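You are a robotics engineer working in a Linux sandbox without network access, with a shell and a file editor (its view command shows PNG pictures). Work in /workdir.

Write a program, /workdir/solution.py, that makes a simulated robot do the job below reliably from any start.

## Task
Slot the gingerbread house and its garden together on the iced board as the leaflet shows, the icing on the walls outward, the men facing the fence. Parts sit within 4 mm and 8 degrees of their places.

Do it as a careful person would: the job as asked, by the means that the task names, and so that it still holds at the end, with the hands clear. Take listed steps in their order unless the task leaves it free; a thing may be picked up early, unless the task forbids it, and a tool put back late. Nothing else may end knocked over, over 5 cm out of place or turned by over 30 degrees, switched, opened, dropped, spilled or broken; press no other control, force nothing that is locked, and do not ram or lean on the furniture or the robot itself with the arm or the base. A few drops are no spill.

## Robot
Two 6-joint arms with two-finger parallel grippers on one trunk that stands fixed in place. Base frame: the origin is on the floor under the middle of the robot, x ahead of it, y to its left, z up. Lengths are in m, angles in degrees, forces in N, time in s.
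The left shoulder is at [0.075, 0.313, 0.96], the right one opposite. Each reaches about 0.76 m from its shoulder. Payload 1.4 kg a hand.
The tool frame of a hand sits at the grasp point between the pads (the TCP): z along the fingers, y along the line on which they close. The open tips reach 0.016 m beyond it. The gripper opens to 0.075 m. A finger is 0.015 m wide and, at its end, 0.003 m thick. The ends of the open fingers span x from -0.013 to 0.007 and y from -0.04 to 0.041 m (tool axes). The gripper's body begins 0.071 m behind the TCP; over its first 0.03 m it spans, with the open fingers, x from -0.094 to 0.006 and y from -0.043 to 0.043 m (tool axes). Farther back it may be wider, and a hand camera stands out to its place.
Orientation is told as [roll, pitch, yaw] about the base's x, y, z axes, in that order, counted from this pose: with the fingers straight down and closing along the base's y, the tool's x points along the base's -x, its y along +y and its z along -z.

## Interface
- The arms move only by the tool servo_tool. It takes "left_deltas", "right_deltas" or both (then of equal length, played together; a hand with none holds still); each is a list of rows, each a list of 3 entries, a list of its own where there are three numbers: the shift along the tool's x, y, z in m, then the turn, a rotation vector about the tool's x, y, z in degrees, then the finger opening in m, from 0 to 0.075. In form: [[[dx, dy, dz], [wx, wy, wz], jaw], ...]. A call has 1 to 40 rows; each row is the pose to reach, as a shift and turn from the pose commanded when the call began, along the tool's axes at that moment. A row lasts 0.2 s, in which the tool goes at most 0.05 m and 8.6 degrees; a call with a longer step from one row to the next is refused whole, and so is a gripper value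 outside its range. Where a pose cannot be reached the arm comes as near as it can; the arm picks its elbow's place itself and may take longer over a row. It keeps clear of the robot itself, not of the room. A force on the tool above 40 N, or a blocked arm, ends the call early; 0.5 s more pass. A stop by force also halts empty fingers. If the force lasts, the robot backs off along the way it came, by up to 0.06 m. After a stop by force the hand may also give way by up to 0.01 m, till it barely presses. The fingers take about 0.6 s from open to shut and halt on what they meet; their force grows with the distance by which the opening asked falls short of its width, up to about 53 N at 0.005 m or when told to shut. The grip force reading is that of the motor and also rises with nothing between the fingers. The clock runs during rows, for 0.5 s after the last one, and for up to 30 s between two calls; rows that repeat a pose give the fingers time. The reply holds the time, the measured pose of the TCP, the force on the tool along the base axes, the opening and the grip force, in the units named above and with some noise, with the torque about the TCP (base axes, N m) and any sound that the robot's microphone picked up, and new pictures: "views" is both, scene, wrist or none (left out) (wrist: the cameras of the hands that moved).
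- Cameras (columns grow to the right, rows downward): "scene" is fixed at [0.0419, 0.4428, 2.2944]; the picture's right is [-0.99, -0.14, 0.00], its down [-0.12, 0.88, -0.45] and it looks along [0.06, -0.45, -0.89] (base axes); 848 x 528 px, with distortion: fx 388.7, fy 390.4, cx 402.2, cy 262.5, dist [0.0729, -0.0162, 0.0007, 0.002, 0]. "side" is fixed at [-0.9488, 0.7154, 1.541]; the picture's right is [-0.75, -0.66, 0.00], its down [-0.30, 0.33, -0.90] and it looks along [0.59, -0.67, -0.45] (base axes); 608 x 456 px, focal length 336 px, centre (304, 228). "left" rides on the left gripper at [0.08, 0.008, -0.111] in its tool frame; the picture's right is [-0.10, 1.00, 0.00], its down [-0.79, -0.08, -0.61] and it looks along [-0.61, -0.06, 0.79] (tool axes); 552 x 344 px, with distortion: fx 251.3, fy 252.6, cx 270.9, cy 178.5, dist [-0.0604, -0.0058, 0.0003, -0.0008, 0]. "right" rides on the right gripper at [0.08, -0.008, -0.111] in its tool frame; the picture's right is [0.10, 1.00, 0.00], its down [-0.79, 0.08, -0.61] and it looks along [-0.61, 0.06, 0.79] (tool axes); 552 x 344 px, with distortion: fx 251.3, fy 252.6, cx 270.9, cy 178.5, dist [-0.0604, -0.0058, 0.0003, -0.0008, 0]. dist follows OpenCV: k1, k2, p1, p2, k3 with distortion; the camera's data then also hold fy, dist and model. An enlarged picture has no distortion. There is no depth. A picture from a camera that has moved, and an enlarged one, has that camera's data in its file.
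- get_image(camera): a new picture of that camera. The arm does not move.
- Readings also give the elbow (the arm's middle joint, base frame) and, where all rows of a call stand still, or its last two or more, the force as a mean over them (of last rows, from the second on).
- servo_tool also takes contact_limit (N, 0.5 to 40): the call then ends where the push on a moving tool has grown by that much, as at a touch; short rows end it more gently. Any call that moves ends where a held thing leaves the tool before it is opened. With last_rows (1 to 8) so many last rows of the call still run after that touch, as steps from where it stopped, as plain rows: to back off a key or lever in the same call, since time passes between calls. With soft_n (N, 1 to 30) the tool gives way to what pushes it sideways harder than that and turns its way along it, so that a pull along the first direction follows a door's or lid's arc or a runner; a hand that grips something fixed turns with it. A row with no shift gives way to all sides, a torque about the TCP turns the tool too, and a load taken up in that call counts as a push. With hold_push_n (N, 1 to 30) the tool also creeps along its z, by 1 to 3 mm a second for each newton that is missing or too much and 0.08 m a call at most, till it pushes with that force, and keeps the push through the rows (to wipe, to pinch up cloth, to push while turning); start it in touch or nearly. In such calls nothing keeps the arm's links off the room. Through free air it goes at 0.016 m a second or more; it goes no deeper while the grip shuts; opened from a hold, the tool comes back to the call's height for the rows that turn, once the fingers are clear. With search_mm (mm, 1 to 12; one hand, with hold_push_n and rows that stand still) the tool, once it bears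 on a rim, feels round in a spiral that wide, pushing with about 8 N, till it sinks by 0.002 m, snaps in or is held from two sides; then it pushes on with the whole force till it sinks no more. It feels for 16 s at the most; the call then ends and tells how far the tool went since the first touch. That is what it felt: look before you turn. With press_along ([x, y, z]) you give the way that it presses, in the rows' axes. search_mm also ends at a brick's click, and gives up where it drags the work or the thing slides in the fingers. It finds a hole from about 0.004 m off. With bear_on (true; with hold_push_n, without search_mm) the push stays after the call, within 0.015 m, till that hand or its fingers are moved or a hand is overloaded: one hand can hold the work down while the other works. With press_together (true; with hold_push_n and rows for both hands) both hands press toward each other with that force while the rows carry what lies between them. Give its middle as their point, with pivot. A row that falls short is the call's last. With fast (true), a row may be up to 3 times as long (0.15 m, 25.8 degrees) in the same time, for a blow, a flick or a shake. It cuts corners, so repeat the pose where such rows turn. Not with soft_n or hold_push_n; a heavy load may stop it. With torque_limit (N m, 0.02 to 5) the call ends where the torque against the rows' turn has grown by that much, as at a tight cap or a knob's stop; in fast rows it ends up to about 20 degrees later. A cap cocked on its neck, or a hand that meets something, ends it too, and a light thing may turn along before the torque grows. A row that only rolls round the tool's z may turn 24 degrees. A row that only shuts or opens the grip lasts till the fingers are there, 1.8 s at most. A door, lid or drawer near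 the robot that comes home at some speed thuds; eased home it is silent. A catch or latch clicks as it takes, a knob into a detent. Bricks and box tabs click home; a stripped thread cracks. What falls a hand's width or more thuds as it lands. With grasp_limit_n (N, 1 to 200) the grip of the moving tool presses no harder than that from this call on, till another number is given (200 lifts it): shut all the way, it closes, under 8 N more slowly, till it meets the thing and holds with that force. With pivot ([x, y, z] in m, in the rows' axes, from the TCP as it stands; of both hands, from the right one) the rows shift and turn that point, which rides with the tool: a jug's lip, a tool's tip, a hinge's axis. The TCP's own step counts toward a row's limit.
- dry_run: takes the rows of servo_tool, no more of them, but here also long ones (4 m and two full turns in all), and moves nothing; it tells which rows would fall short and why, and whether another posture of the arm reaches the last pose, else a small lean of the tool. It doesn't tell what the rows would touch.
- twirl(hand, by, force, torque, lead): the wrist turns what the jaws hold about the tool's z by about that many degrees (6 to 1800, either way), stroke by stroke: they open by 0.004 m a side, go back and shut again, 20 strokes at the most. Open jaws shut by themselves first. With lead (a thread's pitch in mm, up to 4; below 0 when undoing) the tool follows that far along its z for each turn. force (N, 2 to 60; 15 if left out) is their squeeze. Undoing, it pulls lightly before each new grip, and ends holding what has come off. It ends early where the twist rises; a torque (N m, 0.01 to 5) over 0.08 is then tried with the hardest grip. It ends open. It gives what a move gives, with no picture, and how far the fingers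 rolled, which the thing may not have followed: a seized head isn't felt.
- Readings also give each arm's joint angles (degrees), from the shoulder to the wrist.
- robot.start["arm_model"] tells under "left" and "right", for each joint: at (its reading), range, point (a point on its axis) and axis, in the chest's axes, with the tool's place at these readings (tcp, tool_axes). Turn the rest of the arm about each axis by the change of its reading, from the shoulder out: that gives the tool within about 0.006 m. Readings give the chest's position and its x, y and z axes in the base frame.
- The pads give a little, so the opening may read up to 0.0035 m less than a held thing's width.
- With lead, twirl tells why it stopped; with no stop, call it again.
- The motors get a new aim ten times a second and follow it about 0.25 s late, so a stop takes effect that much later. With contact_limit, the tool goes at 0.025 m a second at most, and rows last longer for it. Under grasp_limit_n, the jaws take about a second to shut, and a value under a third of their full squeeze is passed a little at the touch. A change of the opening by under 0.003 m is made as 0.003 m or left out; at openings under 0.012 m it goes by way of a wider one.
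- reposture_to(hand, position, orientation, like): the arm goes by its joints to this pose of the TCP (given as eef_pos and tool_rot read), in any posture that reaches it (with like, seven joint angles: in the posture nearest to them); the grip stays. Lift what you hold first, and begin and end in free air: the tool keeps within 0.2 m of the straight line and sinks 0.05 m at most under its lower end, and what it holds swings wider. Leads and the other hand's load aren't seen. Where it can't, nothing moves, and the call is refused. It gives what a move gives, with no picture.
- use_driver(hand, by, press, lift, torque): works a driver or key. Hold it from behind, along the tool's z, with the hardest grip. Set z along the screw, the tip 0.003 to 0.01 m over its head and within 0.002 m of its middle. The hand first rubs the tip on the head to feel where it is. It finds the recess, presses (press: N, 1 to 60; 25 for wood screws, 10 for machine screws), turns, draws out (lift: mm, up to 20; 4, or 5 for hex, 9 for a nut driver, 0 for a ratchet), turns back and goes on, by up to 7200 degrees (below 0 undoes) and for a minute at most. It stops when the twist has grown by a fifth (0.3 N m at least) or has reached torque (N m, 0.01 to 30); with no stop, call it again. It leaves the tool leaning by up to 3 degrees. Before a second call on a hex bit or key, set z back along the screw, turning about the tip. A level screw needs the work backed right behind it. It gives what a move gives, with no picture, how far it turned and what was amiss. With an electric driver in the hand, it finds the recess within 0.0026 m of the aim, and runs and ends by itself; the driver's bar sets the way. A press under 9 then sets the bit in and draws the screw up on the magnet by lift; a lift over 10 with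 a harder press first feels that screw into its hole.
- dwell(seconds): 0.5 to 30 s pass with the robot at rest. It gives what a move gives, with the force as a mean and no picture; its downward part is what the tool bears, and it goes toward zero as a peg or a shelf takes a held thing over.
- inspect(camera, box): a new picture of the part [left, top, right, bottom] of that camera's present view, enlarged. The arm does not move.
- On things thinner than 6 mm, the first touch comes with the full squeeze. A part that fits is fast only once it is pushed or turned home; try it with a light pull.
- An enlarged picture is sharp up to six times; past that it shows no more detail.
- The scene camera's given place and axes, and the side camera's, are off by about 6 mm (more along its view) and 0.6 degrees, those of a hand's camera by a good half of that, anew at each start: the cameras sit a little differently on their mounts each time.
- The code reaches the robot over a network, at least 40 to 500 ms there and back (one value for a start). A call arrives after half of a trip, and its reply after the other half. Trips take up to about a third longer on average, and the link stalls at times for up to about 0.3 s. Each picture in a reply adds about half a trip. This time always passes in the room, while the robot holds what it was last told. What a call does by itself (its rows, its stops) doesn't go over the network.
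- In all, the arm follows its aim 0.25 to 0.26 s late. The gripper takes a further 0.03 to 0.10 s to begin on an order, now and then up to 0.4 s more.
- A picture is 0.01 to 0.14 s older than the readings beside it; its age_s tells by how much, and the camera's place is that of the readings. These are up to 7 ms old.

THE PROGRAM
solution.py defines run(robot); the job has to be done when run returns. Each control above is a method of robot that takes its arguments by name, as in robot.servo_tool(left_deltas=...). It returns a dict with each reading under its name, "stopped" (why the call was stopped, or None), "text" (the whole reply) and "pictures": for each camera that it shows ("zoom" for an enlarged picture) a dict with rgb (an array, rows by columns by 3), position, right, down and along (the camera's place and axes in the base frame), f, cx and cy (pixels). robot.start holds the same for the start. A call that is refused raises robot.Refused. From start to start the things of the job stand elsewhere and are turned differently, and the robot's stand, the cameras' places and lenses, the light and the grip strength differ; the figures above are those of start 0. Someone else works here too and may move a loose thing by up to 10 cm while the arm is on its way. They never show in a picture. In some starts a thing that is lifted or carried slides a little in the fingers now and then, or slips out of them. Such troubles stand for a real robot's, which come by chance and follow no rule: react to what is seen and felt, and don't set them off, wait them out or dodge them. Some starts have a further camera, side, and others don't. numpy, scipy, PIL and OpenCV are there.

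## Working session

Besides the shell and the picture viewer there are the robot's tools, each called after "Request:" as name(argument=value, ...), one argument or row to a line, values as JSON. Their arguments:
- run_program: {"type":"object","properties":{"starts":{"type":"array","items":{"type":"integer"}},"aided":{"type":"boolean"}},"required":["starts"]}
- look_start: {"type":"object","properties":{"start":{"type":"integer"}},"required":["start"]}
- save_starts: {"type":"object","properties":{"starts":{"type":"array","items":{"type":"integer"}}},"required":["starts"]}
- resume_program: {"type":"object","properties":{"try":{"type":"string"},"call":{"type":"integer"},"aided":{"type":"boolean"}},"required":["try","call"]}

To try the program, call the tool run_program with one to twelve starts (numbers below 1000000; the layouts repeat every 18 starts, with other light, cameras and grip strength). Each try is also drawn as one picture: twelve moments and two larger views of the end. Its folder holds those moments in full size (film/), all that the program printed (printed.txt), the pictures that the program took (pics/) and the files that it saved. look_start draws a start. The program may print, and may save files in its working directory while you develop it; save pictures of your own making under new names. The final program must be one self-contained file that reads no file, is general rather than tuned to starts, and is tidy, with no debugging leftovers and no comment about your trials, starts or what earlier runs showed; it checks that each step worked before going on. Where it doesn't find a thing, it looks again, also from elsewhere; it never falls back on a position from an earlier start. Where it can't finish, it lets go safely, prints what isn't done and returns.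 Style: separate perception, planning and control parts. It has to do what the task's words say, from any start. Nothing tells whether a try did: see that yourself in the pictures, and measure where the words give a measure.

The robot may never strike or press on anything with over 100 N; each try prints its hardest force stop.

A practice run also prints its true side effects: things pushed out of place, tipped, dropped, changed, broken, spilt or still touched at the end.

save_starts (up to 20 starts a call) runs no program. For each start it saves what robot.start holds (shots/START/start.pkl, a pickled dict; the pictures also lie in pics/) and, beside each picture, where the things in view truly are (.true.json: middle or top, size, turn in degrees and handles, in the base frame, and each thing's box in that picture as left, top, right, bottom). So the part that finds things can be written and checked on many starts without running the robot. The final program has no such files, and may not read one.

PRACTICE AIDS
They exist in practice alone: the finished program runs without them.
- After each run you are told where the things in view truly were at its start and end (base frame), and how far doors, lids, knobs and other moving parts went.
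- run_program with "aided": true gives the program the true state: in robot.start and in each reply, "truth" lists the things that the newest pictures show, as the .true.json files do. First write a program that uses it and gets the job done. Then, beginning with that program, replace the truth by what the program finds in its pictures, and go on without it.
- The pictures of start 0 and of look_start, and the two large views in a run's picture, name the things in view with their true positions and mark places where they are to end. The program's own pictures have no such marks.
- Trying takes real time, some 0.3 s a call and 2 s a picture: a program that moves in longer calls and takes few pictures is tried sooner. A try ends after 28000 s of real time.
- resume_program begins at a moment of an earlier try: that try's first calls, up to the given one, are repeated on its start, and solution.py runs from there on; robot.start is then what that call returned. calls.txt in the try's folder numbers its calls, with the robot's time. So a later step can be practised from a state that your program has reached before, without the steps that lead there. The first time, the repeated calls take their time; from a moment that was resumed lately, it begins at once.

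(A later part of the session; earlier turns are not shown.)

```bash
cd /workdir; ls; ls runs/029*; wc -l src/*.py
```

```text
S.pkl
dev.py
ed.py
exp
exp.sh
explib.py
feas.py
kin.py
lib.py
pics
runs
sh.py
shots
solution.py
src
src_021
src_022
src_027
src_028
src_029
start0
v
runs/029_start0:
calls.txt
film
film.png
joints.pkl
log.txt
o_001_find.jpg
o_002_find.jpg
o_003_find.jpg
o_004_find.jpg
o_005_refit.jpg
o_005_refit_z.jpg
o_006_loose.jpg
o_007_refit.jpg
o_007_refit_z.jpg
o_008_loose.jpg
o_009_refit.jpg
o_009_refit_z.jpg
o_010_refit.jpg
o_010_refit_z.jpg
o_011_loose.jpg
o_012_refit.jpg
o_012_refit_z.jpg
o_013_refit.jpg
o_013_refit_z.jpg
o_014_align.jpg
o_015_watch.jpg
o_015_watch_z.jpg
o_016_align.jpg
o_017_exam.jpg
o_017_exam_z.jpg
o_018_exam.jpg
o_018_exam_z.jpg
o_019_refit.jpg
o_019_refit_z.jpg
o_020_loose.jpg
o_021_refit.jpg
o_021_refit_z.jpg
o_022_refit.jpg
o_022_refit_z.jpg
o_023_align.jpg
o_024_watch.jpg
o_024_watch_z.jpg
o_025_held.jpg
o_026_align.jpg
o_027_watch.jpg
o_027_watch_z.jpg
o_028_align.jpg
o_029_exam.jpg
o_029_exam_z.jpg
o_030_exam.jpg
o_030_exam_z.jpg
o_031_exam.jpg
o_031_exam_z.jpg
o_032_exam.jpg
o_032_exam_z.jpg
o_033_exam.jpg
o_033_exam_z.jpg
o_034_refit.jpg
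o_034_refit_z.jpg
o_035_loose.jpg
o_036_refit.jpg
o_036_refit_z.jpg
o_037_refit.jpg
o_037_refit_z.jpg
o_038_align.jpg
o_039_watch.jpg
o_039_watch_z.jpg
o_040_align.jpg
o_041_exam.jpg
o_041_exam_z.jpg
o_042_exam.jpg
o_042_exam_z.jpg
o_043_exam.jpg
o_043_exam_z.jpg
o_044_align.jpg
o_045_watch.jpg
o_045_watch_z.jpg
o_046_exam.jpg
o_046_exam_z.jpg
o_047_exam.jpg
o_047_exam_z.jpg
o_048_exam.jpg
o_048_exam_z.jpg
o_049_exam.jpg
o_049_exam_z.jpg
o_050_exam.jpg
o_050_exam_z.jpg
o_051_exam.jpg
o_051_exam_z.jpg
o_052_track.jpg
o_053_exam.jpg
o_053_exam_z.jpg
o_054_refit.jpg
o_054_refit_z.jpg
o_055_loose.jpg
o_056_refit.jpg
o_056_refit_z.jpg
o_057_refit.jpg
o_057_refit_z.jpg
o_058_align.jpg
o_059_watch.jpg
o_059_watch_z.jpg
o_060_held.jpg
o_061_align.jpg
o_062_watch.jpg
o_062_watch_z.jpg
o_063_held.jpg
o_064_align.jpg
o_065_watch.jpg
o_065_watch_z.jpg
o_066_exam.jpg
o_066_exam_z.jpg
o_067_exam.jpg
o_067_exam_z.jpg
o_068_exam.jpg
o_068_exam_z.jpg
o_069_refit.jpg
o_070_exam.jpg
o_070_exam_z.jpg
o_071_exam.jpg
o_071_exam_z.jpg
o_072_exam.jpg
o_072_exam_z.jpg
o_073_exam.jpg
o_073_exam_z.jpg
pics
printed.txt
snaps.pkl
solution.py

runs/029_start1:
calls.txt
film
film.png
joints.pkl
log.txt
o_001_find.jpg
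o_002_find.jpg
o_003_find.jpg
o_004_find.jpg
o_005_find.jpg
o_006_refit.jpg
o_006_refit_z.jpg
o_007_loose.jpg
o_008_refit.jpg
o_008_refit_z.jpg
o_009_loose.jpg
o_010_refit.jpg
o_010_refit_z.jpg
o_011_loose.jpg
o_012_refit.jpg
o_012_refit_z.jpg
o_013_exam.jpg
o_013_exam_z.jpg
o_014_exam.jpg
o_014_exam_z.jpg
o_015_refit.jpg
o_015_refit_z.jpg
o_016_loose.jpg
o_017_refit.jpg
o_017_refit_z.jpg
o_018_refit.jpg
o_018_refit_z.jpg
o_019_align.jpg
o_020_watch.jpg
o_020_watch_z.jpg
o_021_held.jpg
o_022_align.jpg
o_023_watch.jpg
o_023_watch_z.jpg
o_024_align.jpg
o_025_watch.jpg
o_025_watch_z.jpg
o_026_exam.jpg
o_026_exam_z.jpg
o_027_exam.jpg
o_027_exam_z.jpg
o_028_exam.jpg
o_028_exam_z.jpg
o_029_refit.jpg
o_029_refit_z.jpg
o_030_loose.jpg
o_031_refit.jpg
o_031_refit_z.jpg
o_032_refit.jpg
o_032_refit_z.jpg
o_033_refit.jpg
o_033_refit_z.jpg
o_034_loose.jpg
o_035_refit.jpg
o_035_refit_z.jpg
o_036_exam.jpg
o_036_exam_z.jpg
o_037_exam.jpg
o_037_exam_z.jpg
o_038_refit.jpg
o_038_refit_z.jpg
o_039_loose.jpg
o_040_refit.jpg
o_040_refit_z.jpg
o_041_loose.jpg
o_042_refit.jpg
o_042_refit_z.jpg
o_043_exam.jpg
o_043_exam_z.jpg
o_044_exam.jpg
o_044_exam_z.jpg
o_045_refit.jpg
o_045_refit_z.jpg
o_046_loose.jpg
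o_047_refit.jpg
o_047_refit_z.jpg
o_048_refit.jpg
o_048_refit_z.jpg
o_049_align.jpg
o_050_watch.jpg
o_050_watch_z.jpg
o_051_held.jpg
o_052_align.jpg
o_053_watch.jpg
o_053_watch_z.jpg
o_054_align.jpg
o_055_exam.jpg
o_055_exam_z.jpg
pics
printed.txt
snaps.pkl
solution.py

runs/029_start12:
calls.txt
film
film.png
joints.pkl
log.txt
o_001_find.jpg
o_002_find.jpg
o_003_find.jpg
o_004_find.jpg
o_005_find.jpg
o_006_refit.jpg
o_006_refit_z.jpg
o_007_loose.jpg
o_008_refit.jpg
o_008_refit_z.jpg
o_009_refit.jpg
o_009_refit_z.jpg
o_010_loose.jpg
o_011_refit.jpg
o_011_refit_z.jpg
o_012_refit.jpg
o_012_refit_z.jpg
o_013_loose.jpg
o_014_refit.jpg
o_014_refit_z.jpg
o_015_exam.jpg
o_015_exam_z.jpg
o_016_exam.jpg
o_016_exam_z.jpg
o_017_refit.jpg
o_017_refit_z.jpg
o_018_loose.jpg
o_019_refit.jpg
o_019_refit_z.jpg
o_020_exam.jpg
o_020_exam_z.jpg
o_021_exam.jpg
o_021_exam_z.jpg
o_022_refit.jpg
o_022_refit_z.jpg
o_023_loose.jpg
o_024_refit.jpg
o_024_refit_z.jpg
o_025_refit.jpg
o_025_refit_z.jpg
o_026_align.jpg
o_027_watch.jpg
o_027_watch_z.jpg
o_028_align.jpg
o_029_exam.jpg
o_029_exam_z.jpg
o_030_exam.jpg
o_030_exam_z.jpg
o_031_exam.jpg
o_031_exam_z.jpg
o_032_refit.jpg
o_032_refit_z.jpg
o_033_loose.jpg
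o_034_refit.jpg
o_034_refit_z.jpg
o_035_exam.jpg
o_035_exam_z.jpg
o_036_exam.jpg
o_036_exam_z.jpg
o_037_refit.jpg
o_038_loose.jpg
o_039_refit.jpg
o_040_loose.jpg
o_041_refit.jpg
o_042_loose.jpg
o_043_refit.jpg
o_044_loose.jpg
o_045_refit.jpg
o_045_refit_z.jpg
o_046_loose.jpg
o_047_refit.jpg
o_047_refit_z.jpg
o_048_refit.jpg
o_048_refit_z.jpg
o_049_exam.jpg
o_049_exam_z.jpg
o_050_exam.jpg
o_050_exam_z.jpg
o_051_refit.jpg
o_052_loose.jpg
o_053_refit.jpg
o_053_refit_z.jpg
o_054_loose.jpg
o_055_refit.jpg
o_055_refit_z.jpg
o_056_refit.jpg
o_056_refit_z.jpg
o_057_refit.jpg
o_058_loose.jpg
o_059_refit.jpg
o_060_loose.jpg
o_061_refit.jpg
o_062_loose.jpg
o_063_refit.jpg
o_064_loose.jpg
o_065_refit.jpg
o_066_loose.jpg
o_067_refit.jpg
o_068_loose.jpg
o_069_refit.jpg
o_070_loose.jpg
o_071_refit.jpg
o_072_loose.jpg
o_073_exam.jpg
o_073_exam_z.jpg
o_074_exam.jpg
o_074_exam_z.jpg
o_075_refit.jpg
o_076_loose.jpg
o_077_refit.jpg
o_078_loose.jpg
o_079_refit.jpg
o_080_loose.jpg
o_081_refit.jpg
o_082_loose.jpg
o_083_refit.jpg
o_084_loose.jpg
o_085_refit.jpg
o_086_loose.jpg
o_087_refit.jpg
o_088_loose.jpg
o_089_refit.jpg
o_090_loose.jpg
o_091_refit.jpg
o_092_loose.jpg
o_093_refit.jpg
o_094_loose.jpg
o_095_exam.jpg
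o_095_exam_z.jpg
o_096_exam.jpg
o_096_exam_z.jpg
o_097_refit.jpg
o_098_loose.jpg
o_099_refit.jpg
o_100_loose.jpg
o_101_refit.jpg
o_102_loose.jpg
o_103_refit.jpg
o_104_loose.jpg
o_105_refit.jpg
o_106_loose.jpg
o_107_refit.jpg
o_108_loose.jpg
o_109_refit.jpg
o_110_loose.jpg
o_111_refit.jpg
o_112_loose.jpg
o_113_refit.jpg
o_114_loose.jpg
o_115_refit.jpg
o_116_loose.jpg
o_117_exam.jpg
o_117_exam_z.jpg
o_118_exam.jpg
o_118_exam_z.jpg
o_119_refit.jpg
o_120_loose.jpg
o_121_refit.jpg
o_122_loose.jpg
o_123_refit.jpg
o_124_loose.jpg
o_125_refit.jpg
o_126_loose.jpg
o_127_refit.jpg
o_128_loose.jpg
o_129_refit.jpg
o_130_loose.jpg
o_131_refit.jpg
o_132_loose.jpg
o_133_refit.jpg
o_134_loose.jpg
o_135_refit.jpg
o_136_loose.jpg
o_137_refit.jpg
o_138_loose.jpg
pics
printed.txt
snaps.pkl
solution.py

runs/029_start3:
calls.txt
film
film.png
joints.pkl
log.txt
o_001_find.jpg
o_002_find.jpg
o_003_find.jpg
o_004_find.jpg
o_005_refit.jpg
o_005_refit_z.jpg
o_006_loose.jpg
o_007_refit.jpg
o_007_refit_z.jpg
o_008_track.jpg
o_009_refit.jpg
o_009_refit_z.jpg
o_010_loose.jpg
o_011_track.jpg
o_012_refit.jpg
o_012_refit_z.jpg
o_013_refit.jpg
o_013_refit_z.jpg
o_014_loose.jpg
o_015_refit.jpg
o_015_refit_z.jpg
o_016_refit.jpg
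o_016_refit_z.jpg
o_017_align.jpg
o_018_watch.jpg
o_018_watch_z.jpg
o_019_align.jpg
o_020_exam.jpg
o_020_exam_z.jpg
o_021_exam.jpg
o_021_exam_z.jpg
o_022_refit.jpg
o_022_refit_z.jpg
o_023_loose.jpg
o_024_refit.jpg
o_024_refit_z.jpg
o_025_refit.jpg
o_025_refit_z.jpg
o_026_align.jpg
o_027_watch.jpg
o_027_watch_z.jpg
o_028_align.jpg
o_029_exam.jpg
o_029_exam_z.jpg
o_030_track.jpg
o_031_find.jpg
o_032_track.jpg
o_033_find.jpg
o_034_track.jpg
o_035_find.jpg
o_036_track.jpg
o_037_find.jpg
o_038_exam.jpg
o_038_exam_z.jpg
o_039_exam.jpg
o_039_exam_z.jpg
o_040_align.jpg
o_041_watch.jpg
o_041_watch_z.jpg
o_042_exam.jpg
o_042_exam_z.jpg
o_043_exam.jpg
o_043_exam_z.jpg
o_044_exam.jpg
o_044_exam_z.jpg
o_045_exam.jpg
o_045_exam_z.jpg
o_046_exam.jpg
o_046_exam_z.jpg
o_047_exam.jpg
o_047_exam_z.jpg
o_048_refit.jpg
o_048_refit_z.jpg
o_049_loose.jpg
o_050_refit.jpg
o_050_refit_z.jpg
o_051_refit.jpg
o_051_refit_z.jpg
o_052_exam.jpg
o_052_exam_z.jpg
o_053_exam.jpg
o_053_exam_z.jpg
o_054_refit.jpg
o_054_refit_z.jpg
o_055_loose.jpg
o_056_refit.jpg
o_056_refit_z.jpg
o_057_refit.jpg
o_057_refit_z.jpg
o_058_refit.jpg
o_058_refit_z.jpg
o_059_loose.jpg
o_060_refit.jpg
o_060_refit_z.jpg
o_061_refit.jpg
o_061_refit_z.jpg
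o_062_exam.jpg
o_062_exam_z.jpg
o_063_exam.jpg
o_063_exam_z.jpg
o_064_refit.jpg
o_064_refit_z.jpg
o_065_loose.jpg
o_066_refit.jpg
o_066_refit_z.jpg
o_067_refit.jpg
o_067_refit_z.jpg
o_068_refit.jpg
o_068_refit_z.jpg
o_069_loose.jpg
o_070_refit.jpg
o_070_refit_z.jpg
o_071_refit.jpg
o_071_refit_z.jpg
o_072_refit.jpg
o_072_refit_z.jpg
o_073_loose.jpg
o_074_refit.jpg
o_074_refit_z.jpg
o_075_refit.jpg
o_075_refit_z.jpg
o_076_refit.jpg
o_076_refit_z.jpg
o_077_loose.jpg
o_078_refit.jpg
o_078_refit_z.jpg
o_079_refit.jpg
o_079_refit_z.jpg
o_080_align.jpg
o_081_watch.jpg
o_081_watch_z.jpg
o_082_held.jpg
o_083_align.jpg
o_084_watch.jpg
o_084_watch_z.jpg
o_085_exam.jpg
o_085_exam_z.jpg
o_086_exam.jpg
o_086_exam_z.jpg
o_087_exam.jpg
o_087_exam_z.jpg
o_088_exam.jpg
o_088_exam_z.jpg
o_089_exam.jpg
o_089_exam_z.jpg
pics
printed.txt
snaps.pkl
solution.py

runs/029_start4:
calls.txt
film
film.png
joints.pkl
log.txt
o_001_find.jpg
o_002_find.jpg
o_003_find.jpg
o_004_find.jpg
o_005_refit.jpg
o_005_refit_z.jpg
o_006_loose.jpg
o_007_refit.jpg
o_007_refit_z.jpg
o_008_refit.jpg
o_008_refit_z.jpg
o_009_loose.jpg
o_010_refit.jpg
o_010_refit_z.jpg
o_011_refit.jpg
o_011_refit_z.jpg
o_012_loose.jpg
o_013_refit.jpg
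o_013_refit_z.jpg
o_014_refit.jpg
o_014_refit_z.jpg
o_015_align.jpg
o_016_watch.jpg
o_016_watch_z.jpg
o_017_align.jpg
o_018_exam.jpg
o_018_exam_z.jpg
o_019_exam.jpg
o_019_exam_z.jpg
o_020_refit.jpg
o_020_refit_z.jpg
o_021_loose.jpg
o_022_refit.jpg
o_022_refit_z.jpg
o_023_refit.jpg
o_023_refit_z.jpg
o_024_exam.jpg
o_024_exam_z.jpg
o_025_exam.jpg
o_025_exam_z.jpg
o_026_refit.jpg
o_026_refit_z.jpg
o_027_loose.jpg
o_028_refit.jpg
o_028_refit_z.jpg
o_029_refit.jpg
o_029_refit_z.jpg
o_030_refit.jpg
o_030_refit_z.jpg
o_031_loose.jpg
o_032_refit.jpg
o_032_refit_z.jpg
o_033_refit.jpg
o_033_refit_z.jpg
o_034_exam.jpg
o_034_exam_z.jpg
o_035_exam.jpg
o_035_exam_z.jpg
o_036_refit.jpg
o_036_refit_z.jpg
o_037_loose.jpg
o_038_refit.jpg
o_038_refit_z.jpg
o_039_refit.jpg
o_039_refit_z.jpg
o_040_exam.jpg
o_040_exam_z.jpg
o_041_exam.jpg
o_041_exam_z.jpg
o_042_refit.jpg
o_042_refit_z.jpg
o_043_loose.jpg
o_044_refit.jpg
o_044_refit_z.jpg
o_045_refit.jpg
o_045_refit_z.jpg
o_046_exam.jpg
o_046_exam_z.jpg
o_047_exam.jpg
o_047_exam_z.jpg
o_048_refit.jpg
o_048_refit_z.jpg
o_049_loose.jpg
o_050_refit.jpg
o_050_refit_z.jpg
o_051_refit.jpg
o_051_refit_z.jpg
o_052_refit.jpg
o_052_refit_z.jpg
o_053_loose.jpg
o_054_refit.jpg
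o_054_refit_z.jpg
o_055_refit.jpg
o_055_refit_z.jpg
o_056_refit.jpg
o_056_refit_z.jpg
o_057_loose.jpg
o_058_refit.jpg
o_058_refit_z.jpg
o_059_refit.jpg
o_059_refit_z.jpg
o_060_refit.jpg
o_061_loose.jpg
o_062_refit.jpg
o_063_loose.jpg
o_064_refit.jpg
o_064_refit_z.jpg
o_065_loose.jpg
o_066_refit.jpg
o_067_loose.jpg
o_068_refit.jpg
o_069_loose.jpg
o_070_refit.jpg
o_071_loose.jpg
o_072_refit.jpg
o_073_loose.jpg
o_074_exam.jpg
o_074_exam_z.jpg
o_075_exam.jpg
o_075_exam_z.jpg
o_076_refit.jpg
o_076_refit_z.jpg
o_077_loose.jpg
o_078_refit.jpg
o_078_refit_z.jpg
o_079_refit.jpg
o_079_refit_z.jpg
o_080_align.jpg
o_081_watch.jpg
o_081_watch_z.jpg
o_082_align.jpg
o_083_exam.jpg
o_083_exam_z.jpg
o_084_exam.jpg
o_084_exam_z.jpg
o_085_exam.jpg
o_085_exam_z.jpg
o_086_refit.jpg
o_086_refit_z.jpg
o_087_loose.jpg
o_088_refit.jpg
o_088_refit_z.jpg
o_089_exam.jpg
o_089_exam_z.jpg
o_090_exam.jpg
o_090_exam_z.jpg
o_091_refit.jpg
o_091_refit_z.jpg
o_092_loose.jpg
o_093_refit.jpg
o_093_refit_z.jpg
pics
printed.txt
snaps.pkl
solution.py

runs/029_start9:
calls.txt
film
film.png
joints.pkl
log.txt
o_001_find.jpg
o_002_find.jpg
o_003_find.jpg
o_004_find.jpg
o_005_refit.jpg
o_005_refit_z.jpg
o_006_loose.jpg
o_007_refit.jpg
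o_007_refit_z.jpg
o_008_loose.jpg
o_009_refit.jpg
o_009_refit_z.jpg
o_010_refit.jpg
o_010_refit_z.jpg
o_011_loose.jpg
o_012_exam.jpg
o_012_exam_z.jpg
o_013_exam.jpg
o_013_exam_z.jpg
o_014_refit.jpg
o_014_refit_z.jpg
o_015_loose.jpg
o_016_refit.jpg
o_016_refit_z.jpg
o_017_exam.jpg
o_017_exam_z.jpg
o_018_exam.jpg
o_018_exam_z.jpg
o_019_refit.jpg
o_019_refit_z.jpg
o_020_loose.jpg
o_021_refit.jpg
o_021_refit_z.jpg
o_022_exam.jpg
o_022_exam_z.jpg
o_023_exam.jpg
o_023_exam_z.jpg
o_024_refit.jpg
o_024_refit_z.jpg
o_025_loose.jpg
o_026_refit.jpg
o_026_refit_z.jpg
o_027_refit.jpg
o_027_refit_z.jpg
o_028_exam.jpg
o_028_exam_z.jpg
o_029_exam.jpg
o_029_exam_z.jpg
o_030_refit.jpg
o_030_refit_z.jpg
o_031_loose.jpg
o_032_refit.jpg
o_032_refit_z.jpg
o_033_refit.jpg
o_033_refit_z.jpg
o_034_align.jpg
o_035_watch.jpg
o_035_watch_z.jpg
o_036_held.jpg
o_037_align.jpg
o_038_watch.jpg
o_038_watch_z.jpg
o_039_held.jpg
o_040_align.jpg
o_041_watch.jpg
o_041_watch_z.jpg
o_042_held.jpg
o_043_align.jpg
o_044_watch.jpg
o_044_watch_z.jpg
o_045_held.jpg
o_046_align.jpg
o_047_watch.jpg
o_047_watch_z.jpg
o_048_align.jpg
o_049_exam.jpg
o_049_exam_z.jpg
o_050_exam.jpg
o_050_exam_z.jpg
o_051_exam.jpg
o_051_exam_z.jpg
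o_052_refit.jpg
o_052_refit_z.jpg
o_053_loose.jpg
o_054_refit.jpg
o_054_refit_z.jpg
o_055_loose.jpg
o_056_refit.jpg
o_056_refit_z.jpg
pics
printed.txt
snaps.pkl
solution.py
   229 src/a_geometry.py
   300 src/b_kit.py
   144 src/b_robot.py
   372 src/c_perception.py
   396 src/d_world.py
   427 src/e_planning.py
   332 src/f_control.py
   454 src/g_job.py
  2654 total
```

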